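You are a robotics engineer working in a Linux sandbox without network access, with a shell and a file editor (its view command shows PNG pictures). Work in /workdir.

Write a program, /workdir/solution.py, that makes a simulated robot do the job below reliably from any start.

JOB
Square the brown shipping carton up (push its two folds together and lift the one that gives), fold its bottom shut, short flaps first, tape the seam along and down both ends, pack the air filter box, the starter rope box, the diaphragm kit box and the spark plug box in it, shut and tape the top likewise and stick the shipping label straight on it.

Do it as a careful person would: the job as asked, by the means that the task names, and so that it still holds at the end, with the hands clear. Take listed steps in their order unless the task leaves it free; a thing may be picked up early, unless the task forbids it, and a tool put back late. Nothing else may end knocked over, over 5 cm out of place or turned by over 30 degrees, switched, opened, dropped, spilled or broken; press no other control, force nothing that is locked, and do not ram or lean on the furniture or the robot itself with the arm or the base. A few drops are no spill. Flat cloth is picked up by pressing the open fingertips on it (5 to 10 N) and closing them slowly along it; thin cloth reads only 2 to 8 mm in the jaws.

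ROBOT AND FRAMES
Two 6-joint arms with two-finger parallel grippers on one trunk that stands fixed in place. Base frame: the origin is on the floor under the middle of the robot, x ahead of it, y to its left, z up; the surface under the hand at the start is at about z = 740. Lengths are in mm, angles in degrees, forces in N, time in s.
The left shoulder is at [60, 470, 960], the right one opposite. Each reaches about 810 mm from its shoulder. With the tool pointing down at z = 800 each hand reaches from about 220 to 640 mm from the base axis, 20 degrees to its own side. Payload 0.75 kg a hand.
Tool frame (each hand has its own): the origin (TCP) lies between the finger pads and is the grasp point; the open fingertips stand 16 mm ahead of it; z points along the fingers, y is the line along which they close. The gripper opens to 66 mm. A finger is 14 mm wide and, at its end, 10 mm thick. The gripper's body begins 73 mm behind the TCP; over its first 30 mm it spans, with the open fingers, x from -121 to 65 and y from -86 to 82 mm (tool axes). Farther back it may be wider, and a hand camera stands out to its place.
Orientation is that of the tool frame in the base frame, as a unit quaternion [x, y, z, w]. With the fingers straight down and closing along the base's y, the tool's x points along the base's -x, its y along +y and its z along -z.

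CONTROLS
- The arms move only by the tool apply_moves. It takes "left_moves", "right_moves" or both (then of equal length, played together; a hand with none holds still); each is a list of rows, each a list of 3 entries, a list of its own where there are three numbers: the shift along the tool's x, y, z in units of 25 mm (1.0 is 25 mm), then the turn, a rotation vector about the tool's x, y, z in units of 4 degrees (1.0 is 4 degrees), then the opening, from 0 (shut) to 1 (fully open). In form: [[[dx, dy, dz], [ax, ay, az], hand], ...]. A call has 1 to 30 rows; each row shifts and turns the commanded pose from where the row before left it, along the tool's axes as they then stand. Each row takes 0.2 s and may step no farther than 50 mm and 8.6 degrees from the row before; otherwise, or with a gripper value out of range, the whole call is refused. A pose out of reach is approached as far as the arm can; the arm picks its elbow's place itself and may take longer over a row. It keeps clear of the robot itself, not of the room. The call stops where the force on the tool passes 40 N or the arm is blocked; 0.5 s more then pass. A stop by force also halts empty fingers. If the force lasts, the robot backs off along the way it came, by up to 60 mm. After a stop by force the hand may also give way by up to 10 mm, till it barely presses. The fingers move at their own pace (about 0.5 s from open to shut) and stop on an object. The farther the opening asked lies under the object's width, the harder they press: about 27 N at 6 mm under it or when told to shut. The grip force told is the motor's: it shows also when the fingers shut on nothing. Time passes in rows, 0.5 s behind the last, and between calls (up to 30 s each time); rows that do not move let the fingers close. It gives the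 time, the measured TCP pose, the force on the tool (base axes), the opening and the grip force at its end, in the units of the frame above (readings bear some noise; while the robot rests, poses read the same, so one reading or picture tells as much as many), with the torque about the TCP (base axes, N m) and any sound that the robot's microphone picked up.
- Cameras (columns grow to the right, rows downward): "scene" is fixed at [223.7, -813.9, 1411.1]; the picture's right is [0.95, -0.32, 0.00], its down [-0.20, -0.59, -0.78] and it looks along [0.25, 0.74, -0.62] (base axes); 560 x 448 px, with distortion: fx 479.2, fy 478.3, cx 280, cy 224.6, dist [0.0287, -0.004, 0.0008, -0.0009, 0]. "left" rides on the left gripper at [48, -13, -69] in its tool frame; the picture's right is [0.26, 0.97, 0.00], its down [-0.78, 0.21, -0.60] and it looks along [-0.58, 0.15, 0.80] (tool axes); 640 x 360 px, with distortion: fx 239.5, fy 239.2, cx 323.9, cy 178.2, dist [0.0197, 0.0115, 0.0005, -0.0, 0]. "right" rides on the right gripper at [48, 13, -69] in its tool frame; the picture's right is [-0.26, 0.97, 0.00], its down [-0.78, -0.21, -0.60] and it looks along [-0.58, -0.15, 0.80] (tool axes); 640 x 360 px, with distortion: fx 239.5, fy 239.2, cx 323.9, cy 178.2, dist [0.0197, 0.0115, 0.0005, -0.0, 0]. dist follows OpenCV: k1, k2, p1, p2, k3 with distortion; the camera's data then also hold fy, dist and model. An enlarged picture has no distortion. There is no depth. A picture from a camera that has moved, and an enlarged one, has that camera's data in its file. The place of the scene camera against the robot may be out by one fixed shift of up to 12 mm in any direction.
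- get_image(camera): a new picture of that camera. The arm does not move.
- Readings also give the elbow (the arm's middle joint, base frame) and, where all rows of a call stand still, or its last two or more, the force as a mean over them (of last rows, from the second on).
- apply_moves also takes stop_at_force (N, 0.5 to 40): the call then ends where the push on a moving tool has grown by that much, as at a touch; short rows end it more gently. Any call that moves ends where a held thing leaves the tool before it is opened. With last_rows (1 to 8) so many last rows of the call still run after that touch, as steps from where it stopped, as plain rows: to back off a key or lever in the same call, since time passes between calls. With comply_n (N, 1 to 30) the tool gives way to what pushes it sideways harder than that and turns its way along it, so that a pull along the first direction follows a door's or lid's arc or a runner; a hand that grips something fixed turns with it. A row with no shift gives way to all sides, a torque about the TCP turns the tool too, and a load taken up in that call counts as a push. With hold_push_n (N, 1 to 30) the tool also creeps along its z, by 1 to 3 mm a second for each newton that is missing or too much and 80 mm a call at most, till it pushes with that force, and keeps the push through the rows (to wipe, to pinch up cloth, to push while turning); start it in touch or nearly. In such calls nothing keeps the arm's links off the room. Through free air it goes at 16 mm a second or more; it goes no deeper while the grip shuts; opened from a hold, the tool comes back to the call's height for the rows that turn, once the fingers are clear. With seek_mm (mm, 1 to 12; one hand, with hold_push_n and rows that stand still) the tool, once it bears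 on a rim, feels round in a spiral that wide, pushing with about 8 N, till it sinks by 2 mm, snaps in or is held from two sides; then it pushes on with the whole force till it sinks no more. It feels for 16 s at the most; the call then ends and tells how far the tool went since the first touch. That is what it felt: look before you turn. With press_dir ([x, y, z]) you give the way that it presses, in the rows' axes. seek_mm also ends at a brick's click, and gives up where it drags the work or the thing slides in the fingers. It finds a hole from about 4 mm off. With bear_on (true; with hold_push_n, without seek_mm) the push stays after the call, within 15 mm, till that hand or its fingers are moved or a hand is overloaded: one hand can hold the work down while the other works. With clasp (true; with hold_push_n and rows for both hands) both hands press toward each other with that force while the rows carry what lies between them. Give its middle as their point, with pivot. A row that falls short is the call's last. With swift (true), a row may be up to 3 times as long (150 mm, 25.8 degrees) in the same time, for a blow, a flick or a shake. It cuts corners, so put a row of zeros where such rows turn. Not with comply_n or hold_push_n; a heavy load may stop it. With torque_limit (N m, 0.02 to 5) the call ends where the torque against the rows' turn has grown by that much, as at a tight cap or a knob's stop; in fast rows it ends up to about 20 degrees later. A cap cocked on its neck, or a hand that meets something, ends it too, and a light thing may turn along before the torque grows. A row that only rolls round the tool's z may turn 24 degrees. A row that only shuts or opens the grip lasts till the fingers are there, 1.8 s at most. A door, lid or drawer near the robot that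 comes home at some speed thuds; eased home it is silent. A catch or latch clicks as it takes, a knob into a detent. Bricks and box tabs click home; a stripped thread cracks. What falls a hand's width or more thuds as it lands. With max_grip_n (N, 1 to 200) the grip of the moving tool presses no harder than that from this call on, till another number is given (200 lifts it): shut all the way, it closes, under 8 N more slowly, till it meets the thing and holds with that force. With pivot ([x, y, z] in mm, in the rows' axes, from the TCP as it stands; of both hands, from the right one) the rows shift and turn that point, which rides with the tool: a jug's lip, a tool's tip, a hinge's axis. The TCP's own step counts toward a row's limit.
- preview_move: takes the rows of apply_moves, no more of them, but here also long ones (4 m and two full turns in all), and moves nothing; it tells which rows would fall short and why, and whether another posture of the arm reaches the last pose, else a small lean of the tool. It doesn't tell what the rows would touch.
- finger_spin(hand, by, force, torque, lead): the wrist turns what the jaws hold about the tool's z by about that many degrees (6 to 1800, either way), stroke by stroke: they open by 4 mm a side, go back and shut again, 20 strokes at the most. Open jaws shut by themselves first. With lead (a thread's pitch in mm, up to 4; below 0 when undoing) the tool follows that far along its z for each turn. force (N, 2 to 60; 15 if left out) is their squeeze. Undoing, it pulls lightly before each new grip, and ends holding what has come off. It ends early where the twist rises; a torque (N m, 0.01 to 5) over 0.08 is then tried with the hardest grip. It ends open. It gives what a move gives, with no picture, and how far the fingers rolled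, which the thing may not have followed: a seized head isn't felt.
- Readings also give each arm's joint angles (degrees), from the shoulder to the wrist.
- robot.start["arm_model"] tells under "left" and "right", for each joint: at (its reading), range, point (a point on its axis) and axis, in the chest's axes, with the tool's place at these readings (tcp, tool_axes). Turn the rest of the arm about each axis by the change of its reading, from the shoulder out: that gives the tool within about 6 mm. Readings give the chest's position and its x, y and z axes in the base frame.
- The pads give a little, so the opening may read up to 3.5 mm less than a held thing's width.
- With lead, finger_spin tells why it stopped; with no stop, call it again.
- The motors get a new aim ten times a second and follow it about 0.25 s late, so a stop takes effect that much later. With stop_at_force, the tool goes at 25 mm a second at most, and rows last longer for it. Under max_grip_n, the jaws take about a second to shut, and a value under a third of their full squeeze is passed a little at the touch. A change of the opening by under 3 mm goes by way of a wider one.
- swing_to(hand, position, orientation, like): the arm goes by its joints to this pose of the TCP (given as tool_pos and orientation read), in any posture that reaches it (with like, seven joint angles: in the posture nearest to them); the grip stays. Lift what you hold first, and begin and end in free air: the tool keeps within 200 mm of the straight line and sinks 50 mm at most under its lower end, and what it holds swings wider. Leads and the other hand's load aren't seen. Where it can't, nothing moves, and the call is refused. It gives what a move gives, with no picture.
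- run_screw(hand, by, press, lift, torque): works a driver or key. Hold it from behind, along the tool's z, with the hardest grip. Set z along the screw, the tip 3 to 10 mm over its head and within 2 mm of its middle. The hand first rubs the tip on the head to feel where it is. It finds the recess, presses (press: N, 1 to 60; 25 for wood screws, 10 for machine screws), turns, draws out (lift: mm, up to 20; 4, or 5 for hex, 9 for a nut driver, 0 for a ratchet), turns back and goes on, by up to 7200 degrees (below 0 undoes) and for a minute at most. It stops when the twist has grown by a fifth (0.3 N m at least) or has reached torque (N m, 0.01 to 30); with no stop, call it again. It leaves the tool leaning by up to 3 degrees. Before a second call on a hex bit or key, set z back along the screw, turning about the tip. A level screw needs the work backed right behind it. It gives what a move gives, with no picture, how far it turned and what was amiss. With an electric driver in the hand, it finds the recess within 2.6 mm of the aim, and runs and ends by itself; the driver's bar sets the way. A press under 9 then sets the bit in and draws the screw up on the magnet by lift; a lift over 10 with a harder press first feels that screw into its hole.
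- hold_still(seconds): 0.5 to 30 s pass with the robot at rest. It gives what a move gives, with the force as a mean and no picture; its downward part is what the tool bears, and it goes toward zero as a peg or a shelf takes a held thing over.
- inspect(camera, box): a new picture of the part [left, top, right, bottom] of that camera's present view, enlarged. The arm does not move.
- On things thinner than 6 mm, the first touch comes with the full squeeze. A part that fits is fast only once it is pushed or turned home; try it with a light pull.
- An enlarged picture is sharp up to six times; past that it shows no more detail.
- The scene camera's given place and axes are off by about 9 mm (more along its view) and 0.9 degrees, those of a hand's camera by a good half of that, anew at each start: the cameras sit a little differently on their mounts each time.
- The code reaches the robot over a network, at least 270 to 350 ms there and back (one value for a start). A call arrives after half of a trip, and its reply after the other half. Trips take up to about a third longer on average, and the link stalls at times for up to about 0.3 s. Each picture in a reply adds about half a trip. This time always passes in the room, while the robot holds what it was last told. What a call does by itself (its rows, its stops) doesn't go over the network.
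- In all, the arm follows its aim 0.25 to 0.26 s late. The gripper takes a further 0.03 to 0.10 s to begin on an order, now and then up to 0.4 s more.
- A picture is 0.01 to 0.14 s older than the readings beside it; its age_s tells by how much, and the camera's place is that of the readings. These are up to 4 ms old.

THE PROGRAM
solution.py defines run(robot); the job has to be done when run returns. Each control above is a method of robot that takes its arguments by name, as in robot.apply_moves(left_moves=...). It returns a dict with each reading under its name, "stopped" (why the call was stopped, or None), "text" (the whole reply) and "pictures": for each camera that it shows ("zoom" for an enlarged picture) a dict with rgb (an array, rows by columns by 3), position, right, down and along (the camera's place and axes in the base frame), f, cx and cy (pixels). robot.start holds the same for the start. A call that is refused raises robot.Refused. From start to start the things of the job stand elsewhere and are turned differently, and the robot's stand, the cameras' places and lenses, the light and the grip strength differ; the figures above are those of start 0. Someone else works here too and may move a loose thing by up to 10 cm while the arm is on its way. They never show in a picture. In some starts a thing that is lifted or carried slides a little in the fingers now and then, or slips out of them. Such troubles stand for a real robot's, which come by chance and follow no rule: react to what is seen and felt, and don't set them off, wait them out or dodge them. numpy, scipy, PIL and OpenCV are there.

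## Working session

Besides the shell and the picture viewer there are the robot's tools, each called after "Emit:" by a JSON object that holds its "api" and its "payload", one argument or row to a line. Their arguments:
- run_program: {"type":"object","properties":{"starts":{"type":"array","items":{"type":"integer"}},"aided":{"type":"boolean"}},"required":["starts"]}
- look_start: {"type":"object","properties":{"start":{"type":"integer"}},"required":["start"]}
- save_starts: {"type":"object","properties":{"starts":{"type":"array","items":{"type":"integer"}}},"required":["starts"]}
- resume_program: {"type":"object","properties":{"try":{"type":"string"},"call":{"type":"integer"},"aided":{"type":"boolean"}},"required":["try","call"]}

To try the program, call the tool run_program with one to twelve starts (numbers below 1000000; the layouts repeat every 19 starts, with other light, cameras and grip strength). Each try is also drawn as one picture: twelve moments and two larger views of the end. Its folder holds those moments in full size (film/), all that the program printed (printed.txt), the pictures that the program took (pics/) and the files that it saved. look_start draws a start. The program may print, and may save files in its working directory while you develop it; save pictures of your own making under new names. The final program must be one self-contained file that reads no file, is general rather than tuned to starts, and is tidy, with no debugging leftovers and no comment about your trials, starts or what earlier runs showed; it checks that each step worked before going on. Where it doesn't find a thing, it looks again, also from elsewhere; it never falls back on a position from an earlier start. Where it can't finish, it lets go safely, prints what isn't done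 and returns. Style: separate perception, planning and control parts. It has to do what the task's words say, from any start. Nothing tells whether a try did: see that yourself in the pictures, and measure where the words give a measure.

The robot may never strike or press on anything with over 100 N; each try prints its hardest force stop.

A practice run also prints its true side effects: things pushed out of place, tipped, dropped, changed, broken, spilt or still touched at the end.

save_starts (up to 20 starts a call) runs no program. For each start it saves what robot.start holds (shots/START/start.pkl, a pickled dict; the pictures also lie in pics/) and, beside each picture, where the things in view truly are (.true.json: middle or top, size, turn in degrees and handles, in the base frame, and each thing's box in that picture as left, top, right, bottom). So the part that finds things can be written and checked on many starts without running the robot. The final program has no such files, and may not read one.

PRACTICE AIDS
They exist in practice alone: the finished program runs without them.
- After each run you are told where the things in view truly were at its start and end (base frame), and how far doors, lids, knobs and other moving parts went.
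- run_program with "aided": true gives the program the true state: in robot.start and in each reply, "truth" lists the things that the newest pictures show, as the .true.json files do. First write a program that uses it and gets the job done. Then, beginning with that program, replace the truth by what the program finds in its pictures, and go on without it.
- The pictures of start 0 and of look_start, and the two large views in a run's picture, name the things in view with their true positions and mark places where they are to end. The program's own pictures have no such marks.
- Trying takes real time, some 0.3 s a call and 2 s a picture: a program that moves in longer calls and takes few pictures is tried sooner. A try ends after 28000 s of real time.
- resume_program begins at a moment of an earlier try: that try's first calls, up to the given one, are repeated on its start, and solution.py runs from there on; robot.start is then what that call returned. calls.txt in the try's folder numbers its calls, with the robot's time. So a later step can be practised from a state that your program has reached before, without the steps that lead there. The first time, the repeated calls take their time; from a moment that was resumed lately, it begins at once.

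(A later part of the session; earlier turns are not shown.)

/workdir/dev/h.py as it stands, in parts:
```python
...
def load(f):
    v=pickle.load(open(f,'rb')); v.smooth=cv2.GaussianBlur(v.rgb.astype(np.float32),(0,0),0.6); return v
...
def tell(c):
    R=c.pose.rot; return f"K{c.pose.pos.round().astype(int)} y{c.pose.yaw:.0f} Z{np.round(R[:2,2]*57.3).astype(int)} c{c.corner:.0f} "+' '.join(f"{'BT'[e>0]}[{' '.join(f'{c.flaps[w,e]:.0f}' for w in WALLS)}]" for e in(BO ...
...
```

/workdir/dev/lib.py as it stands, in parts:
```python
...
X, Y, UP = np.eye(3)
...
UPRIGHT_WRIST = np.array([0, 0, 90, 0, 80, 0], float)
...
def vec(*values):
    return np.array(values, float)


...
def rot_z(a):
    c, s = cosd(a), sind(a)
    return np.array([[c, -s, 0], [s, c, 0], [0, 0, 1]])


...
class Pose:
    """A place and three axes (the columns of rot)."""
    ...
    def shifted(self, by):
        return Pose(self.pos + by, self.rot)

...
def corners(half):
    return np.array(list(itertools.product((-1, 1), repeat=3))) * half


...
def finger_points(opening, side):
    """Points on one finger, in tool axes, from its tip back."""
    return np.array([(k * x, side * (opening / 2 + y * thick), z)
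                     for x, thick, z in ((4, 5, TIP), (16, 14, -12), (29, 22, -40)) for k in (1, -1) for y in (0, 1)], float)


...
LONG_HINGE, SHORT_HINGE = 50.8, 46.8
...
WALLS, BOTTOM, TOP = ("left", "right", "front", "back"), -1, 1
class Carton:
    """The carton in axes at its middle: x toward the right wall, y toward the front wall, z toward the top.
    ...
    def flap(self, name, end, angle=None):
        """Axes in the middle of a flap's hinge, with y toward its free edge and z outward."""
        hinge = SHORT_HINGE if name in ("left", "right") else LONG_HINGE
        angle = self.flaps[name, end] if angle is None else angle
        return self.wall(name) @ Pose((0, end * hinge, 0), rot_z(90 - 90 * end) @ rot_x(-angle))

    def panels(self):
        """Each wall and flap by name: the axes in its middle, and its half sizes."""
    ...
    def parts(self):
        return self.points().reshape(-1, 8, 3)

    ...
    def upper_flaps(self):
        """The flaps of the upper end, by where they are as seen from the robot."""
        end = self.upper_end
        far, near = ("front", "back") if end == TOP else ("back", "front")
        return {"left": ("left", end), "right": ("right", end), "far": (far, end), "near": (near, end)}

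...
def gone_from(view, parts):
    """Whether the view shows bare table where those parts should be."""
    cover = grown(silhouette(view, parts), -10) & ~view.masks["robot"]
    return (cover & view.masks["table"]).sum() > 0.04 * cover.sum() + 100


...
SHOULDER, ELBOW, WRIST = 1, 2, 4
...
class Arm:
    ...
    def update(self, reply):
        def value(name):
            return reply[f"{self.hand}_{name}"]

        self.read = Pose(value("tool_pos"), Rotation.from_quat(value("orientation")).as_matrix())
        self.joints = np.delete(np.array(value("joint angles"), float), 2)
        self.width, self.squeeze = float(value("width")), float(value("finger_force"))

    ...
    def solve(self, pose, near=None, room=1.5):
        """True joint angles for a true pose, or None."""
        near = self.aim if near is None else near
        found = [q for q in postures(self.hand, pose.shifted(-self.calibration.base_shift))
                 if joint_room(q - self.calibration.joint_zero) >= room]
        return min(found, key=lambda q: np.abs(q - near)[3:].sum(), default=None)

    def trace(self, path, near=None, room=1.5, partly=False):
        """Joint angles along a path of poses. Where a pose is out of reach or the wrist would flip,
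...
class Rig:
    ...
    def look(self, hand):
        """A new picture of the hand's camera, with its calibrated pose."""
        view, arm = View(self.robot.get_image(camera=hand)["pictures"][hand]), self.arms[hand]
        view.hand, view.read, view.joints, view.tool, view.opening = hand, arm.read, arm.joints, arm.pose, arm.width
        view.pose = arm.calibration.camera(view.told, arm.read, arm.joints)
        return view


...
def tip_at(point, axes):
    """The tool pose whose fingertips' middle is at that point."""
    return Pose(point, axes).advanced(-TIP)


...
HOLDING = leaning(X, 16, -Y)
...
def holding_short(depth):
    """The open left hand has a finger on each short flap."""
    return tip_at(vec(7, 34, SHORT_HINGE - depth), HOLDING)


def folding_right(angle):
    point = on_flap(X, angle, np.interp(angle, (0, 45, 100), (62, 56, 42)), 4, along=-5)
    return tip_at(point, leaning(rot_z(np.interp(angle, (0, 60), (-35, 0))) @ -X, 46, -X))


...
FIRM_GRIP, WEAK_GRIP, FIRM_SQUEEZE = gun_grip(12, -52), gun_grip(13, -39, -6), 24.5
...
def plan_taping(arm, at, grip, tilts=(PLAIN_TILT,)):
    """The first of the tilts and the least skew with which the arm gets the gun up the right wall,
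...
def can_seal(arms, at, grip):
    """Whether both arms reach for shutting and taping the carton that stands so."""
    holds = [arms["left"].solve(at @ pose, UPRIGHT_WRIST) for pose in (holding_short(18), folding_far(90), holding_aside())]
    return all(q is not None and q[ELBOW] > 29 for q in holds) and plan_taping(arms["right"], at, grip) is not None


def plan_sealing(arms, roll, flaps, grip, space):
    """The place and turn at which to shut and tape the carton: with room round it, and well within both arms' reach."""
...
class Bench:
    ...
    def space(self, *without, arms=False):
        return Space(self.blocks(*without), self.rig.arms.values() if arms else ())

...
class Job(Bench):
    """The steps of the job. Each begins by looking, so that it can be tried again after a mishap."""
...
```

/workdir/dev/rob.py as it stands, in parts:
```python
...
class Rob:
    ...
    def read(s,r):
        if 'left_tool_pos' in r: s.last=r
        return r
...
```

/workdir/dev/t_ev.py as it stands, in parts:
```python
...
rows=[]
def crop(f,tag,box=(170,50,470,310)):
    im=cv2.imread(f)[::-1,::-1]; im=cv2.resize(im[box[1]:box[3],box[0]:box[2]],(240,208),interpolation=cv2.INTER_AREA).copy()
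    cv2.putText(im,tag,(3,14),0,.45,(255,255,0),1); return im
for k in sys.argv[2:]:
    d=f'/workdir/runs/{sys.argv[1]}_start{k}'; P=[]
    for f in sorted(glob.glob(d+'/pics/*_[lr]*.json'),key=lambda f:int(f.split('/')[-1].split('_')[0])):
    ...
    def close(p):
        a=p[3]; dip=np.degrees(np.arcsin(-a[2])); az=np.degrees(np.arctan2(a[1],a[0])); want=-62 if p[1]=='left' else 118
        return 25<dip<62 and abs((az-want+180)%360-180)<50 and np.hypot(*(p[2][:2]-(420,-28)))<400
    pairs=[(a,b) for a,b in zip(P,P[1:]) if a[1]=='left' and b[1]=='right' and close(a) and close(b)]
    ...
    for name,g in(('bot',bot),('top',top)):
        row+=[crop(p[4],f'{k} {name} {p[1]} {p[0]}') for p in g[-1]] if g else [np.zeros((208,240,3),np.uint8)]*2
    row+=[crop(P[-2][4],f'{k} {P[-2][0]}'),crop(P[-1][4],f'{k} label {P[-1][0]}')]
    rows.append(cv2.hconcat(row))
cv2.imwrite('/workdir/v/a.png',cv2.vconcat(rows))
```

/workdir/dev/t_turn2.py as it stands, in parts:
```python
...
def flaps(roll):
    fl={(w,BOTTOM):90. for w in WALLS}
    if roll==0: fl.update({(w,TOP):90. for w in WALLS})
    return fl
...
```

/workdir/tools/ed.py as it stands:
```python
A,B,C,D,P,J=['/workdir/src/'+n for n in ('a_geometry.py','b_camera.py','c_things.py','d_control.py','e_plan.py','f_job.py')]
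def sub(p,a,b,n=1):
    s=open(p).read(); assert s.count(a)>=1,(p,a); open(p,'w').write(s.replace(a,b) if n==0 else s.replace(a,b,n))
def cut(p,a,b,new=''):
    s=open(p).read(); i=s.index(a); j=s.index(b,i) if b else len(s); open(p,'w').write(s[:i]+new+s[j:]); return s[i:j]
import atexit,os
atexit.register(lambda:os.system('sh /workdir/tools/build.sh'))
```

View /workdir/v/a.png

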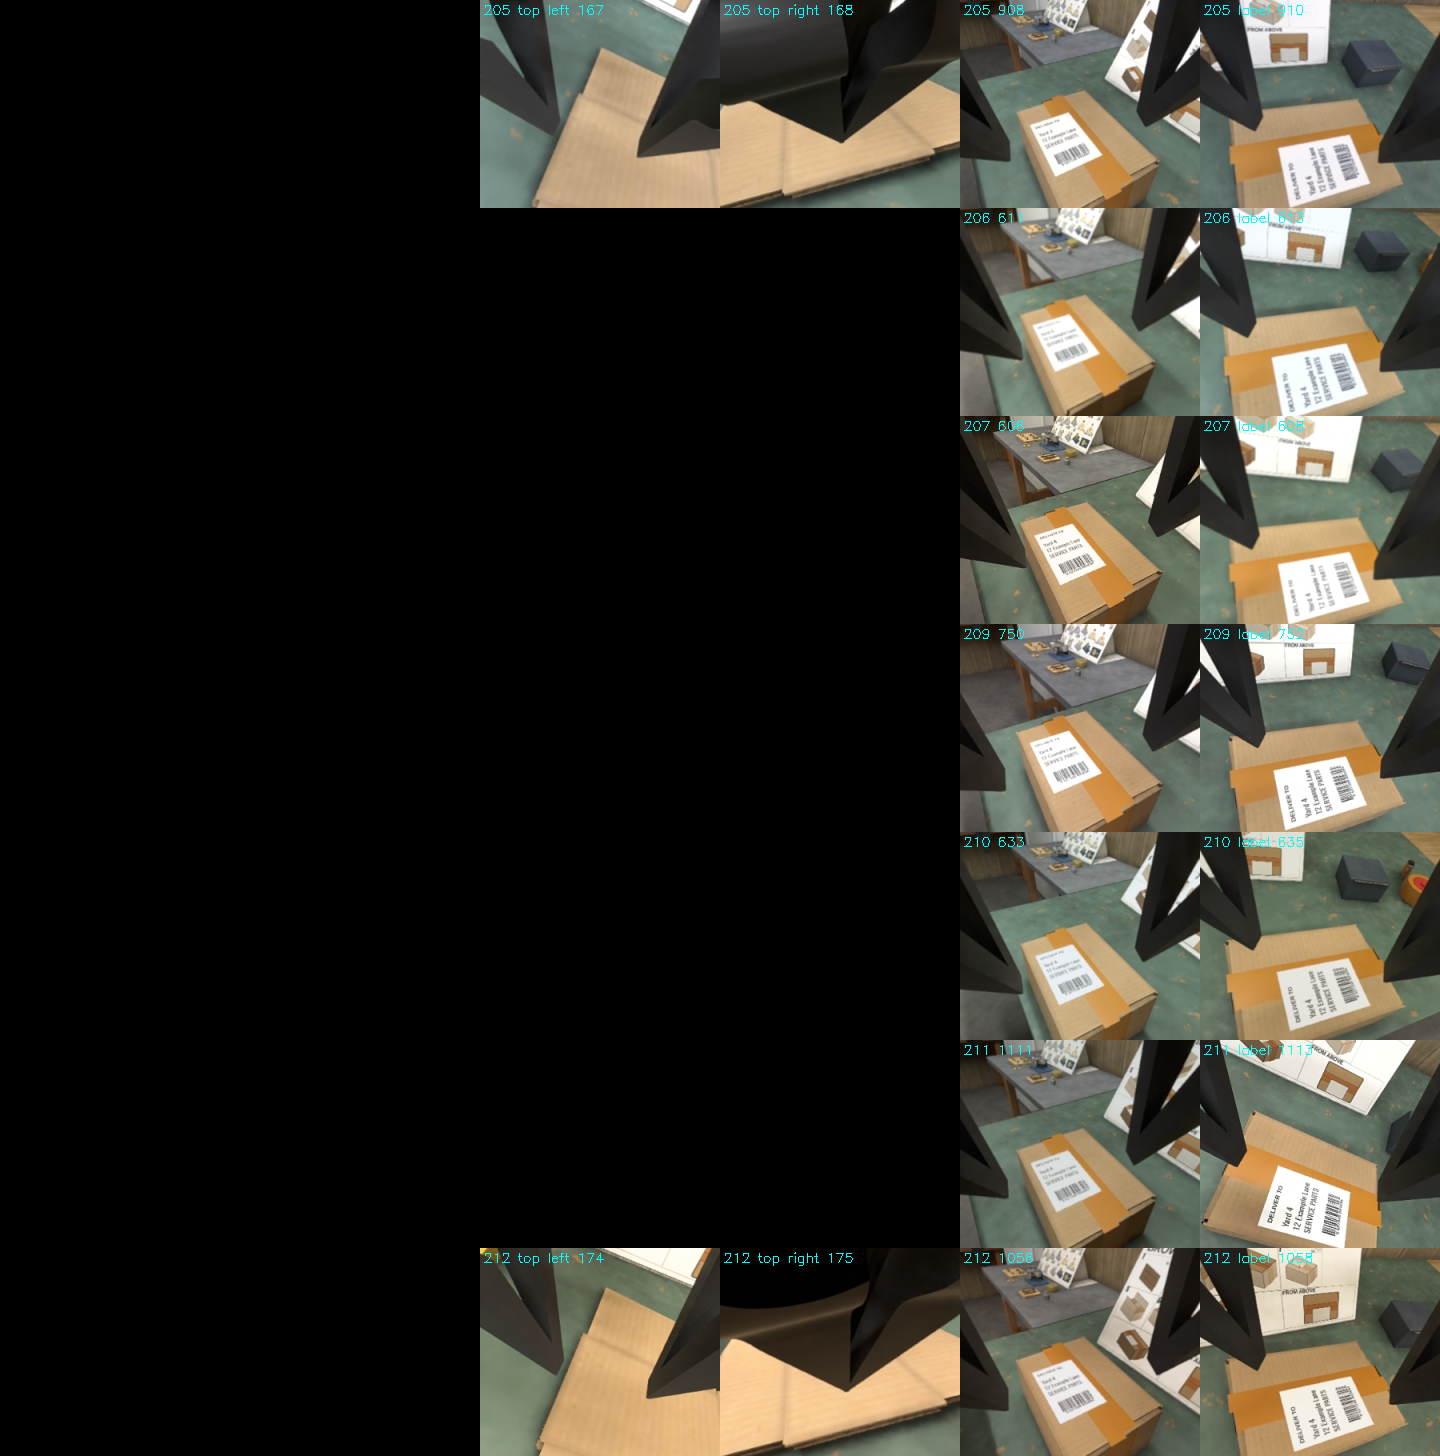

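```bash
cd /workdir/dev; python3 - <<'E'
import glob,json,numpy as np
d='/workdir/runs/081_start206'
for f in sorted(glob.glob(d+'/pics/*_[lr]*.json'))[-62:]:
    j=json.load(open(f)); a=j['along']; n=int(f.split('/')[-1][:3])
    if 270<n<330 or 535<n<575: print(f.split('/')[-1][:5],np.round(j['position']).astype(int),round(np.degrees(np.arcsin(-a[2]))),round(np.degrees(np.arctan2(a[1],a[0]))),end=' | ')
E
cd ..; grep -n "def sprung_back" -A12 src/a_geometry.py; grep -n "def parts" -A14 src/a_geometry.py; grep -n "def gone_from" -A14 src/c_things.py; grep -n "^def find_carton" -A48 src/c_things.py; grep -n "HALF_LENGTH.*=\|SHORT_HINGE.*=\|FLAP.*=" src/a_geometry.py | head -5
```

```text
295_l [ 287  156 1154] 36 -57 | 297_r [ 268 -218 1155] 38 51 | 299_l [ 287  238 1020] 19 -65 | 302_r [ 556 -317 1019] 18 115 | 306_l [ 284  154 1158] 37 -57 | 308_r [ 265 -219 1152] 38 51 | 315_l [366 203 899] 10 -70 | 316_r [ 548 -245  864] -22 104 | 324_l [ 262  219 1106] 37 -54 | 328_r [ 271 -162 1107] 38 56 | 538_r [ 479 -449  932] 66 -29 | 544_l [ 283  166 1077] 38 -56 | 546_r [ 270 -211 1076] 38 51 | 548_l [294 256 939] 20 -66 | 551_r [ 545 -308  942] 18 113 | 555_l [ 281  166 1076] 38 -56 | 557_r [ 267 -207 1077] 38 51 | 563_l [309 192 808] -6 -55 | 564_r [ 510 -248  838] 7 104 | 573_l [ 239  273 1077] 38 -49 | 342:    def sprung_back(self):
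343-        """The ways in which the carton may stand once its upper flaps, folded or not, have sprung back."""
344-        cartons = [self.moved(self.pose) for _ in range(4)]
345-        for carton, (short, near, far) in zip(cartons, ((8, -8, -8), (60, -8, -8), (88, 52, -8), (88, 52, 52))):
346-            carton.set_upper(left=short, right=short, near=near, far=far)
347-        return cartons
348-
349-
350-# The tape gun, in axes at its middle as it lies: x from the handle to the roller, y toward the roll.
351-GUN_LEVEL, GUN_WEIGHT = TABLE + 29, 4.5
352-GUN_MASS_CENTRE, ROLL, ROLL_RADIUS, ROLLER, ROLLER_RADIUS = vec(30, 0, 0), vec(35.5, 8.5, 0), 55.0, vec(141.5, -51, 0), 12.0
353-HANDLE, HANDLE_HALF, HUB_RADIUS = vec(-88.5, -17, 0), vec(65, 11, 15), 37.0
354-GUN_BLOCKS = ([(Pose(HANDLE), HANDLE_HALF), (Pose((110, -38, 0)), vec(44, 25, 29))] +
301:    def parts(self):
302-        return self.points().reshape(-1, 8, 3)
303-
304-    def moved(self, pose):
305-        return Carton(pose, self.corner, self.flaps)
306-
307-    def reversed(self):
308-        """The same carton with its left wall called the right one, and its front the back."""
309-        other = {"left": "right", "right": "left", "front": "back", "back": "front"}
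310-        return Carton(self.pose @ Pose(rot=rot_z(180)), self.corner, {(other[wall], end): angle for (wall, end), angle in self.flaps.items()})
311-
312-    @property
313-    def front(self):
314-        """Where the middle of the front wall is on the table, when the carton lies on it."""
315-        return on_table(*self.wall("front").pos[:2], self.pose.yaw)
306:def gone_from(view, parts):
307-    """Whether the view shows bare table where those parts should be."""
308-    cover = grown(silhouette(view, parts), -10) & ~view.masks["robot"]
309-    return (cover & view.masks["table"]).sum() > 0.04 * cover.sum() + 100
310-
311-
312-def lacks_tape(views, points, normal, across, sides=all):
313-    """Whether tape is missing at some of the points, on all or any of their sides. It is a deeper orange than the card beyond."""
314-    shown, taped = np.zeros((2, 2, len(points)), bool)
315-    for view, (k, side) in itertools.product(views, enumerate((1, -1))):
316-        pair, sight = view.project(np.stack([points + 7 * side * across, points + 54 * side * across])), view.pose.pos - points
317-        clear = (view.shows(pair) & ~at_pixels(view.masks["robot"], pair)).all(0) & (sight @ normal > 0.3 * np.linalg.norm(sight, axis=1))
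318-        logs = np.log(sample(view.smooth, pair) + 4)
319-        depths = logs[..., 0] - logs[..., 2]
320-        shown[k] |= clear
297:def find_carton(views, guesses):
298-    """The carton, fitted from the ways in which it may stand; None if it is not seen."""
299-    sights = [(view, grown(grown(view.masks["carton"], 1), -1)) for view in views]
300-    fit = best_fit([fit_carton(sights, carton, (*carton.pose.pos[:2], carton.pose.yaw)) for carton in guesses], seen=0.35, met=0.6)
301-    fit = fit or best_fit([fit_carton(sights, carton, place) for carton in guesses
302-                           for place in likely_places(sights, carton)], seen=0.35, met=0.5)
303-    return fit and fit.carton
304-
305-
306-def gone_from(view, parts):
307-    """Whether the view shows bare table where those parts should be."""
308-    cover = grown(silhouette(view, parts), -10) & ~view.masks["robot"]
309-    return (cover & view.masks["table"]).sum() > 0.04 * cover.sum() + 100
310-
311-
312-def lacks_tape(views, points, normal, across, sides=all):
313-    """Whether tape is missing at some of the points, on all or any of their sides. It is a deeper orange than the card beyond."""
314-    shown, taped = np.zeros((2, 2, len(points)), bool)
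315-    for view, (k, side) in itertools.product(views, enumerate((1, -1))):
316-        pair, sight = view.project(np.stack([points + 7 * side * across, points + 54 * side * across])), view.pose.pos - points
317-        clear = (view.shows(pair) & ~at_pixels(view.masks["robot"], pair)).all(0) & (sight @ normal > 0.3 * np.linalg.norm(sight, axis=1))
318-        logs = np.log(sample(view.smooth, pair) + 4)
319-        depths = logs[..., 0] - logs[..., 2]
320-        shown[k] |= clear
321-        taped[k] |= clear & (depths[0] - depths[1] > 0.16)
322-    return sum(map(sides, (shown & ~taped).T)) > 1
323-
324-
325-class TableMap:
326-    """Which cells of the table's plane were seen to be bare table, and which were seen white."""
327-
328-    CELL = 10.0
329-    PLACES = np.stack([*np.mgrid[180:820:CELL, -300:700:CELL], np.full((64, 100), TABLE)], -1)
330-
331-    def __init__(self, views):
332-        self.bare, self.white = np.zeros((2, *self.PLACES.shape[:2]), bool)
333-        for view in views:
334-            sight = self.PLACES - view.pose.pos
335-            pixels = view.project(self.PLACES)
336-            shown = view.shows(pixels) & (sight @ view.pose.rot[:, 2] > 100) & (np.linalg.norm(sight, axis=2) < -2.6 * sight[..., 2])
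337-            self.bare |= shown & at_pixels(grown(view.masks["table"], -1), pixels)
338-            self.white |= shown & at_pixels(view.masks["white"], pixels)
339-
340-    def all_in(self, cells, points):
341-        index = np.round((points - self.PLACES[0, 0])[:, :2] / self.CELL).astype(int)
342-        return ((index >= 0) & (index < cells.shape)).all() and cells[tuple(index.T)].all()
343-
344-    def covered_by(self, blocks, margin):
345-        return np.any([off_block(self.PLACES, pose, half + (0, 0, 100)) < margin for pose, half in blocks], axis=0)
238:HALF_LENGTH, HALF_WIDTH, CARD, FLAP = 110.0, 75.0, 3.5, 76.2
239:LONG_HINGE, SHORT_HINGE = 50.8, 46.8
```

```bash
cd /workdir/dev; python3 - <<'E'
s=open('t_ev.py').read()
s=s.replace("return 25<dip<62 and abs((az-want+180)%360-180)<50 and np.hypot(*(p[2][:2]-(420,-28)))<400","return 13<dip<35 and abs((az-want+180)%360-180)<35 and p[2][2]>910")
s=s.replace("    row+=[crop(P[-2][4],f'{k} {P[-2][0]}'),crop(P[-1][4],f'{k} label {P[-1][0]}')]\n","    row+=[crop(P[-1][4],f'{k} label {P[-1][0]}')] if '.' in sys.argv[1] else []\n").replace("runs/{sys.argv[1]}_","runs/{sys.argv[1][:3]}_").replace("(240,208)","(180,156)").replace("(208,240,3)","(156,180,3)").replace("box=(170,50,470,310)","box=(190,100,460,334)")
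s=s.replace("cv2.imwrite('/workdir/v/a.png',cv2.vconcat(rows))","rows+=[rows[0]*0]*(len(rows)%2); cv2.imwrite('/workdir/v/a.png',cv2.vconcat([cv2.hconcat(rows[i:i+2]) for i in range(0,len(rows),2)]))")
open('t_ev.py','w').write(s)
E
python3 t_ev.py 081 205 206 207 209 210 211 212
```

```text
205 [(417, 1014, 420, 1017), (845, 941, 848, 944)] last 910
206 [(299, 1020, 302, 1019), (548, 939, 551, 941)] last 613
207 [(308, 1013, 312, 1018), (545, 938, 548, 943)] last 608
209 [(324, 1020, 327, 1018), (448, 1019, 452, 1018), (685, 945, 688, 943)] last 752
210 [(315, 1018, 319, 1015), (566, 941, 569, 940)] last 635
211 [(566, 1013, 570, 1021), (1050, 938, 1053, 945)] last 1113
212 [(495, 1015, 498, 1019), (511, 1013, 514, 1017), (564, 1014, 567, 1015), (995, 940, 998, 944)] last 1058
```

View /workdir/v/a.png

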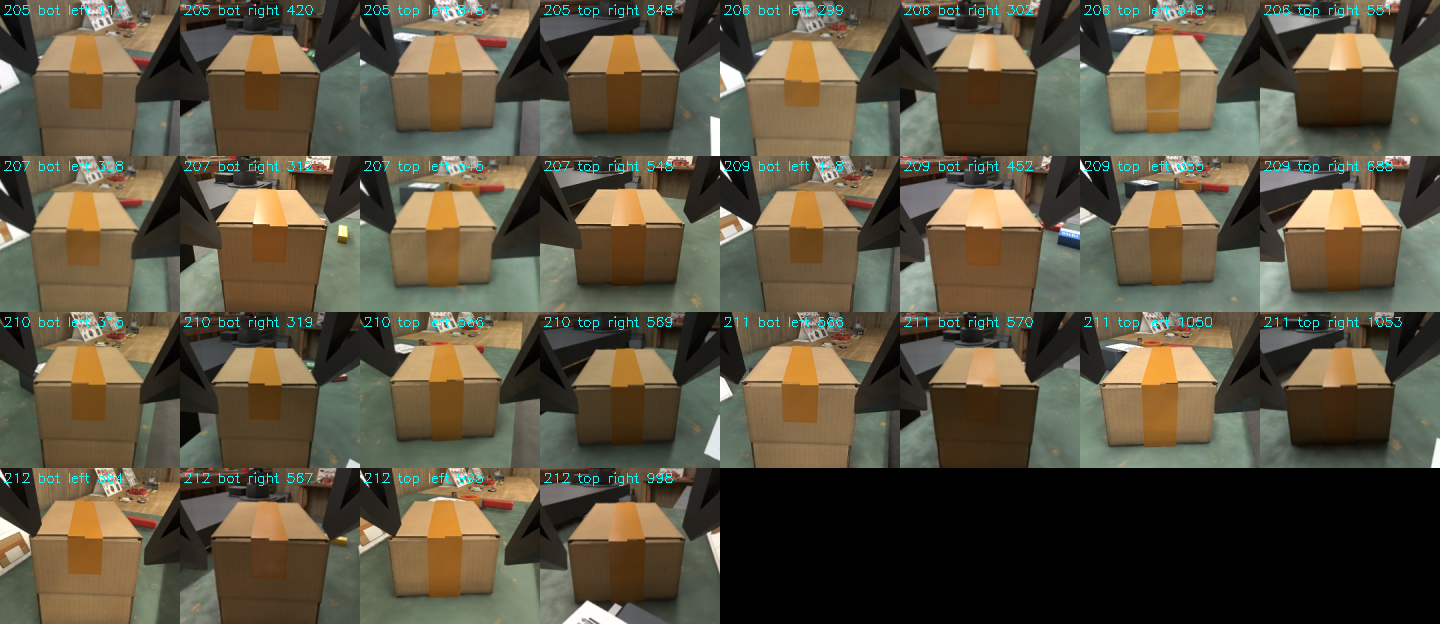

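```bash
cd /workdir/dev; python3 - <<'E'
import cv2
d='/workdir/runs/081_start208/pics/'
ims=[cv2.resize(cv2.imread(d+n+'.png')[::-1,::-1][b[1]:b[1]+200,b[0]:b[0]+220],None,fx=2.1,fy=2.1,interpolation=cv2.INTER_CUBIC) for n,b in (('264_left',(135,150)),('266_right',(215,110)),('281_right',(205,120)))]
cv2.imwrite('/workdir/v/a.png',cv2.hconcat(ims))
E
sed -n 258,300p ../src/a_geometry.py; sed -n 326,341p ../src/a_geometry.py; grep -h "shut_short_flaps" ../runs/07[0-9]*/notes.txt | cut -c1-170 | tail -22
```

```text
        return Carton(pose.shifted(UP * (TABLE - Carton(pose, corner, flaps).points()[:, 2].min())), corner, flaps)

    @staticmethod
    def lying(front, corner):
        """The carton that lies on its front wall, whose middle is at that place on the table."""
        middle = (HALF_WIDTH * cosd(corner), 0, CARD + HALF_WIDTH * sind(corner))
        return Carton(front @ Pose(middle, rot_x(-90)), corner)

    def wall(self, name):
        """Axes in the middle of a wall's card, with y toward the top and z outward."""
        across = vec(cosd(self.corner), -sind(self.corner), 0)
        if name in ("left", "right"):
            middle, outward = vec(HALF_LENGTH, 0, 0), np.cross(UP, across)
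        else:
            middle, outward = -HALF_WIDTH * across, vec(0, 1, 0)
        sign = 1 if name in ("right", "front") else -1
        return self.pose @ Pose(sign * (middle + outward * CARD / 2), axes_from(sign * outward, y=UP))

    def flap(self, name, end, angle=None):
        """Axes in the middle of a flap's hinge, with y toward its free edge and z outward."""
        hinge = SHORT_HINGE if name in ("left", "right") else LONG_HINGE
        angle = self.flaps[name, end] if angle is None else angle
        return self.wall(name) @ Pose((0, end * hinge, 0), rot_z(90 - 90 * end) @ rot_x(-angle))

    def panels(self):
        """Each wall and flap by name: the axes in its middle, and its half sizes."""
        found = {}
        for name in WALLS:
            half, hinge = (HALF_WIDTH, SHORT_HINGE) if name in ("left", "right") else (HALF_LENGTH, LONG_HINGE)
            found[name] = self.wall(name), vec(half, hinge, CARD / 2)
            for end in (BOTTOM, TOP):
                found[name, end] = self.flap(name, end) @ Pose((0, FLAP / 2, 0)), vec(half - 2, FLAP / 2, CARD / 2)
        return found

    def points(self):
        """The corners of all its panels."""
        return np.concatenate([pose @ corners(half) for pose, half in self.panels().values()])

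    def rim(self):
        """Points along the edges of all its panels."""
        square = np.concatenate([np.linspace(a, b, 7) for a, b in (((-1, -1), (1, -1)), ((-1, 1), (1, 1)), ((-1, -1), (-1, 1)), ((1, -1), (1, 1)))])
        return np.concatenate([pose @ (np.c_[square, np.ones(len(square))] * half) for pose, half in self.panels().values()])

    def standing(self):
        """Level axes in the middle of the carton that stands on one of its ends."""
        return Pose(self.pose.pos, rot_z(self.pose.yaw))

    def upper_flaps(self):
        """The flaps of the upper end, by where they are as seen from the robot."""
        end = self.upper_end
        far, near = ("front", "back") if end == TOP else ("back", "front")
        return {"left": ("left", end), "right": ("right", end), "far": (far, end), "near": (near, end)}

    def set_upper(self, **angles):
        self.flaps.update({self.upper_flaps()[place]: angle for place, angle in angles.items()})

    def upper_angle(self, place):
        return self.flaps[self.upper_flaps()[place]]

[255 t585 c63] shut_short_flaps  true K[417 -33 866] y-64 Z[0 0] c87 B[112 94 -2 -2] T[-0 -0 1 -1] err [-5.  5.  1.] 2.2 
[739 t1680 c223] shut_short_flaps  true K[424 -38 792] y-66 Z[0 0] c88 B[90 90 90 90] T[106 95 -31 -31] err [-3.  3.  0.] 1.4 
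[200 t502 c86] shut_short_flaps  true K[418 -39 866] y-66 Z[0 0] c87 B[111 92 -2 -2] T[0 -0 0 -1] err [-5.  7.  1.] 3.9 
[555 t1341 c204] shut_short_flaps  true K[422 -35 792] y114 Z[0 0] c87 B[90 90 90 90] T[95 109 -34 -33] err [-2.  7.  0.] -178.3 
[259 t620 c83] shut_short_flaps  true K[416 -34 866] y-65 Z[0 0] c88 B[110 91 -2 -1] T[0 -0 1 -0] err [-5.  5.  1.] 2.2 
[798 t1807 c256] shut_short_flaps  true K[427 -29 792] y115 Z[0 0] c88 B[90 90 90 90] T[95 104 -31 -34] err [-4.  2.  0.] -178.8 
[266 t623 c102] shut_short_flaps  true K[412 -40 866] y-74 Z[0 0] c87 B[110 91 -2 -2] T[-0 -0 -0 -1] err [-7.  6.  1.] 3.5 
[246 t532 c57] shut_short_flaps  true K[417 -33 866] y-66 Z[0 0] c88 B[110 93 -2 -2] T[0 -0 1 -1] err [-8.  4.  1.] 2.5 
[195 t453 c44] shut_short_flaps  true K[425 -32 866] y-66 Z[0 0] c87 B[107 90 -2 -2] T[0 -0 1 -1] err [-12.   1.   1.] 3.6 
[547 t1330 c179] shut_short_flaps  true K[431 -32 792] y114 Z[0 0] c88 B[90 90 90 90] T[94 109 -31 -32] err [-11.   3.   0.] -178.9 
[213 t478 c54] shut_short_flaps  true K[415 -32 866] y-65 Z[0 0] c88 B[108 90 -2 -2] T[0 -0 1 -1] err [0. 2. 1.] 4.0 
[457 t1049 c136] shut_short_flaps  true K[392 -32 792] y-67 Z[0 0] c88 B[90 90 90 90] T[107 95 -33 -32] err [4. 4. 0.] 1.2 
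[218 t524 c71] shut_short_flaps  true K[398 -37 866] y-67 Z[0 0] c87 B[108 91 -2 -2] T[-0 -0 0 -0] err [-10.   4.   1.] 3.1 
[467 t1108 c162] shut_short_flaps  true K[406 -35 792] y-67 Z[0 0] c88 B[90 90 90 90] T[107 94 -34 -32] err [-9.  5.  0.] 2.0 
[208 t483 c59] shut_short_flaps  true K[421 -35 866] y-66 Z[0 0] c88 B[110 91 -2 -2] T[0 -0 0 -1] err [-8.  5.  1.] 3.2 
[667 t1556 c226] shut_short_flaps  true K[388   2 792] y-61 Z[0 0] c88 B[90 90 90 90] T[107 97 -32 -33] err [-3.  3.  0.] 0.2 
[202 t536 c97] shut_short_flaps  true K[424 -37 866] y-64 Z[0 0] c87 B[108 90 -2 -2] T[0 -0 1 -1] err [-13.   5.   1.] 3.4 
[441 t1119 c176] shut_short_flaps  true K[430 -31 792] y-66 Z[0 0] c88 B[90 90 90 90] T[106 95 -31 -34] err [-9.  6.  0.] 0.9 
[228 t507 c48] shut_short_flaps  true K[418 -34 866] y-65 Z[0 0] c87 B[112 93 -2 -2] T[0 -0 0 -1] err [-8.  6.  1.] 2.1 
[257 t597 c68] shut_short_flaps  true K[417 -36 866] y-65 Z[0 0] c87 B[110 91 -2 -2] T[-0 -0 1 -0] err [-6.  5.  1.] 2.8 
[208 t457 c46] shut_short_flaps  true K[414 -40 866] y-66 Z[0 0] c88 B[110 92 -2 -1] T[-0 -0 0 -1] err [-4.  9.  1.] 4.5 
[576 t1326 c182] shut_short_flaps  true K[401 -37 792] y112 Z[0 0] c88 B[90 90 90 90] T[96 109 -33 -33] err [-4. 10.  0.] -177.2 
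```

View /workdir/v/a.png

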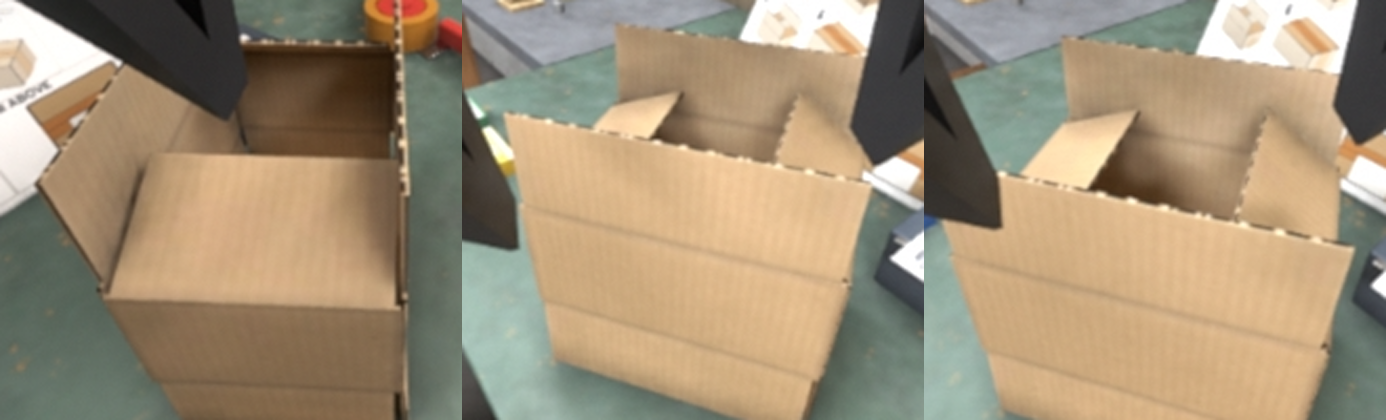

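```bash
cd /workdir/dev; grep -n "expect_carton\|\.parts()" ../src/*.py | cut -c1-140; cat > t_hold.py <<'E'
from h import *
for side in (1,-1):
    p=holding_short(18)@finger_points(66,side); p[:,2]-=SHORT_HINGE; print(side,sorted({(round(a[0]),round(a[2])) for a in p},key=lambda t:t[1]))
d=pickle.load(open('/workdir/runs/079_start97/ck_s11.pkl','rb')); arms=d['rig'].arms; arm=arms['right']
def folds(at):
    s=arm.solve(at@folding_right(-18).shifted(35*UP),UPRIGHT_WRIST)
    return s is not None and arm.trace([at@folding_right(a) for a in range(-18,103,10)],s) is not None
for z in (866,792):
  for yaw in (-57,-62,-66):
    print(z,yaw,*[''.join('#' if can_seal(arms,at,FIRM_GRIP) and folds(at) else 'x' if can_seal(arms,at,FIRM_GRIP) else '.' for x in range(380,481,10) for at in [Pose((x,y,z),rot_z(yaw))]) for y in (-45,-30,-15,0,15)])
E
python3 t_hold.py; cd ../runs; for r in 206 207; do awk '$2>440 && $2<640 {printf "%s%.1f ",substr($4,1,1),$2-p} {p=$2}' 081_start$r/calls.txt | cut -c1-420; echo; done
```

```text
../src/c_things.py:278:    fit = Fit(sights, lambda values: model(values).parts(), (*place, carton.corner, *(carton.flaps[flap] for flap in 
../src/c_things.py:288:    shape = on_table(*thought).inv() @ carton.parts()
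../src/f_job.py:173:    def expect_carton(self, *hands):
../src/f_job.py:175:        if any(gone_from(self.rig.look(hand), self.carton.parts()) for hand in hands):
../src/f_job.py:355:        self.expect_carton("right")
../src/f_job.py:501:        self.expect_carton(*HANDS)
../src/f_job.py:555:        self.expect_carton("left")
../src/f_job.py:908:        self.expect_carton("left")
1 [(-30, -28), (-25, -27), (-46, -4), (-32, 0), (-61, 21), (-40, 27)]
-1 [(39, -9), (44, -8), (31, 18), (44, 22), (23, 45), (44, 51)]
866 -57 #...#...... ...####.... ..######... ########xx. #######xxxx
866 -62 ####....... ######..... ########... #########.. #####......
866 -66 ####....... ######..... #######.... ###........ ...........
792 -57 ##.####.... #.#######.. ##########. ##########x #########xx
792 -62 ######..... ########... ##########. #########.. ...........
792 -66 ######..... ########... #######.... ........... ...........
a7.8 a1.7 g0.4 a6.2 s1.7 a4.0 g0.4 a7.6 a5.6 a1.0 a1.1 g0.4 a4.3 a2.1 a3.0 a7.5 a3.3 a4.3 a4.6 a4.8 a4.6 a2.1 a2.9 g0.4 a4.5 g0.3 a2.5 g0.4 a2.2 a1.9 g0.4 a1.6 a1.7 g0.4 a6.8 g0.4 a1.7 a1.0 a1.9 a1.1 a2.1 a5.5 a1.4 a3.7 a3.6 a1.9 a5.6 a6.4 a1.5 a1.5 a1.3 a1.3 a1.7 a1.5 a2.5 a4.1 a7.2 a5.1 g0.4 a7.3 a1.1 g0.4 a2.1 a1.6 a1.9 a1.7 a3.6 g0.4 a4.1 g0.3 a4.0 g0.4 a3.8 a3.4 g0.4 

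a3.6 a1.0 a1.1 g0.3 g0.6 a1.7 a1.3 a6.5 a1.2 a1.5 a6.8 g0.3 a6.0 s1.7 a6.7 g0.4 a6.2 a5.5 a1.0 a1.1 g0.3 a4.3 a2.1 a2.7 a7.5 a4.7 a4.3 a4.3 a4.8 a4.6 a2.2 a2.8 g0.3 a4.8 g0.3 a2.2 g0.3 a2.2 a1.9 g0.3 a1.7 a1.7 g0.3 a6.6 g0.3 a1.7 a1.0 a1.7 a1.1 a2.0 a5.4 a1.5 a3.5 a3.5 a1.9 a5.6 a6.4 a1.5 a1.4 a1.3 a1.3 a1.3 a1.8 a1.8 a2.6 a3.5 a7.1 a4.8 g0.4 a6.4 a1.0 g0.4 a3.9 a1.2 g0.3 a2.0 a1.7 
```

```bash
cd /workdir; cp -r src dev/src_bak_12; sed -n 328,378p src/f_job.py; PYTHONPATH=tools python3 - <<'E'
from ed import *
sub(P,'''    """The open left hand has a finger on each short flap."""
    return tip_at(vec(7, 34, SHORT_HINGE - depth), HOLDING)''','''    """The open left hand has one fingertip well on the right short flap, and the other finger's side on the left one."""
    return tip_at(vec(14, 34, SHORT_HINGE - depth), HOLDING)''')
sub(P,'''    return all(q is not None and q[ELBOW] > 29 for q in holds) and plan_taping(arms["right"], at, grip) is not None''',
'''    folds = (arms["right"].solve(at @ folding_right(angle), UPRIGHT_WRIST, room=3) for angle in (-18, 30, 102))
    return (all(q is not None and q[ELBOW] > 29 for q in holds) and all(q is not None for q in folds) and
            plan_taping(arms["right"], at, grip) is not None)''')
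sub(A,'''    def moved(self, pose):
        return Carton(pose, self.corner, self.flaps)
''','''    def sure_parts(self):
        """Its parts but for the upper flaps whose angle its outline does not tell."""
        loose = [flap for place, flap in self.upper_flaps().items() if place in ("left", "right") or 25 < self.flaps[flap] < 80]
        return [pose @ corners(half) for name, (pose, half) in self.panels().items() if name not in loose]

    def moved(self, pose):
        return Carton(pose, self.corner, self.flaps)
''')
sub(J,'gone_from(self.rig.look(hand), self.carton.parts())','gone_from(self.rig.look(hand), self.carton.sure_parts())')
E
cd dev; python3 t_hold.py | tail -6; sed -n 311,326p ../src/a_geometry.py >/dev/null; grep -n "def upper_end" -B1 -A4 lib.py; sed -n 270,296p ../src/c_things.py
```

```text
                self.park_box(name, keep_free)

    def pack(self, name):
        rig, arm = self.rig, self.rig.left
        if name in self.tumbled and self.is_packed(name):
            self.boxes.pop(name, None)
            return
        self.see_carton(("right",))
        at, end = self.carton.standing, PILE_END[name]

        def over(half):
            drop = at @ packing_pose(half, end, self.piles[end])
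            return Pose((*drop.pos[:2], at.pos[2] + 150 + half[2]), drop.rot)

        def choose(box):
            there = arm.solve(over(box[1]), UPRIGHT_WRIST, room=-90)
            return min(box_grips(arm, box, self.space(name)), key=lambda pair: np.abs(pair[1] - there).sum(), default=None)

        if not self.take_box(name, choose):
            self.park_box(name)
            if not self.take_box(name, choose):
                raise Failure(f"the {name} cannot be taken upright")
        half = self.box_in_hand[1]
        if self.piles[end] + 2 * half[2] > SHORT_HINGE - CARD:
            end = -end
        drop = at @ packing_pose(half, end, self.piles[end])
        self.go("left", over(half))
        self.expect_carton("right")
        rig.move(left=[drop.shifted(45 * UP)])
        rig.settle("left")
        rig.move(left=[drop], step=10)
        self.let_box_go(FULL_OPENING)
        self.piles[end] += 2 * half[2] + 2
        rig.move(left=[over(half).shifted(-15 * UP)])
        if not (box_in_carton(rig.look("left"), name, self.carton) or self.is_packed(name)):
            self.lose_box(name, half)
            raise Failure(f"the {name} is not in the carton")

    def is_packed(self, name):
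        view = self.look_at("left", self.carton.pose.pos, 300, 80)
        return bool(view) and box_in_carton(view, name, self.carton)

    def lose_box(self, name, half):
        """Notes that a box has fallen from the left hand, so that it is looked for under it."""
        self.boxes[name] = on_table(*self.rig.left.pose.pos[:2], z=TABLE + half[2]), half
        self.tumbled.add(name)
        self.box_in_hand, self.rig.left.load = None, ()

    # ---- Squaring up ----

    def slide_flat(self, place):
866 -57 #.......... ...###..... ..#####.... ########x.. #######x...
866 -62 ###........ #####...... #######.... ########... #####......
866 -66 ###........ #####...... ######..... ###........ ...........
792 -57 ##.###..... #.######... #########.. #########.. ########...
792 -62 #####...... #######.... #########.. #########.. ...........
792 -66 #####...... #######.... #######.... ........... ...........
326-    @property
327:    def upper_end(self):
328-        return TOP if self.pose.rot[2, 2] > 0 else BOTTOM
329-
330-    @property
331-    def standing(self):
def fit_carton(sights, carton, place):
    """The fit of the carton's place, corner and open flaps, with the carton that it gives."""
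    shear = 2 if min(carton.flaps[wall, BOTTOM] for wall in WALLS) >= 80 else 15
    loose = [flap for flap, angle in carton.flaps.items() if angle < 80 and carton.flap(*flap).rot[2, 1] > 0.3]

    def model(values):
        return Carton.resting(*values[:3], carton.roll, {**carton.flaps, **dict(zip(loose, values[4:]))}, values[3])

    fit = Fit(sights, lambda values: model(values).parts(), (*place, carton.corner, *(carton.flaps[flap] for flap in loose)),
              (30, 30, 12, shear, *(1 + min(abs(carton.flaps[flap]), 8) for flap in loose)), (18, 8, 4), 2)
    fit.carton = model(fit.values)
    return fit


def likely_places(sights, carton):
    """The places round the carton's supposed one where its shape covers the most card and the least else."""
    worths = [np.where(mask, 1.0, np.where(view.masks["robot"], 0.0, -2.0))[2::4, 2::4] for view, mask in sights]
    thought = vec(*carton.pose.pos[:2], carton.pose.yaw)
    shape = on_table(*thought).inv() @ carton.parts()

    def overlap(place):
        return sum(worth[silhouette(view, on_table(*place) @ shape, 4)].sum() for (view, _), worth in zip(sights, worths))

    steps = itertools.product(range(-120, 121, 24), range(-120, 121, 24), range(-36, 37, 12))
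    return sorted((thought + step for step in steps), key=overlap)[-4:]
```

```bash
cd /workdir; PYTHONPATH=tools python3 - <<'E'
from ed import *
sub(P,'''    folds = (arms["right"].solve(at @ folding_right(angle), UPRIGHT_WRIST, room=3) for angle in (-18, 30, 102))
    return (all(q is not None and q[ELBOW] > 29 for q in holds) and all(q is not None for q in folds) and
            plan_taping(arms["right"], at, grip) is not None)''','''    if not all(q is not None and q[ELBOW] > 29 for q in holds) or plan_taping(arms["right"], at, grip) is None:
        return False
    fold = [at @ folding_right(-18).shifted(35 * UP), *(at @ folding_right(angle) for angle in range(-18, 103, 20))]
    start = arms["right"].solve(fold[0], UPRIGHT_WRIST)
    return start is not None and arms["right"].trace(fold, start, room=2.5) is not None''')
E
cd dev; python3 t_hold.py | tail -6; cat > t_ps.py <<'E'
from h import *
L={}
for f in sorted(glob.glob('/workdir/runs/0[5-8]*_start*/ck_s[3-4].pkl')):
    k=int(f.split('start')[-1].split('/')[0].split('_')[0]); L[k%19]=f
for k in map(int,sys.argv[1:]):
    d=pickle.load(open(L[k],'rb')); rig=d['rig']; job=Job(rig); vars(job).update(d['state']['job']); job.flat=None; job.carton=None; t=time.time()
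    fl=Carton(Pose()).flaps; shut={a:(90. if a[1]==BOTTOM else b) for a,b in fl.items()}
    print(k,[plan_sealing(rig.arms,r,f,g,job.space()) for r,f in((180,fl),(0,shut)) for g in (FIRM_GRIP,WEAK_GRIP)],round(time.time()-t),flush=True)
E
(timeout 50 python3 t_ps.py 3 4 2 > /tmp/p1.txt &); timeout 50 python3 t_ps.py 14 6 8 0; cat /tmp/p1.txt
```

```text
866 -57 #.......... ...###..... ..#####.... ########... #######....
866 -62 ###........ #####...... #######.... ########... #####......
866 -66 ###........ #####...... ######..... ###........ ...........
792 -57 ##.###..... #.######... #########.. #########.. #########..
792 -62 #####...... #######.... #########.. #########.. ...........
792 -66 #####...... #######.... #######.... ........... ...........
14 [(412, -20, -62), (412, -20, -62), (396, -28, -64), (396, -28, -64)] 31
3 [(404, -28, -62), (404, -28, -62), (420, -28, -62), (420, -28, -62)] 25
```

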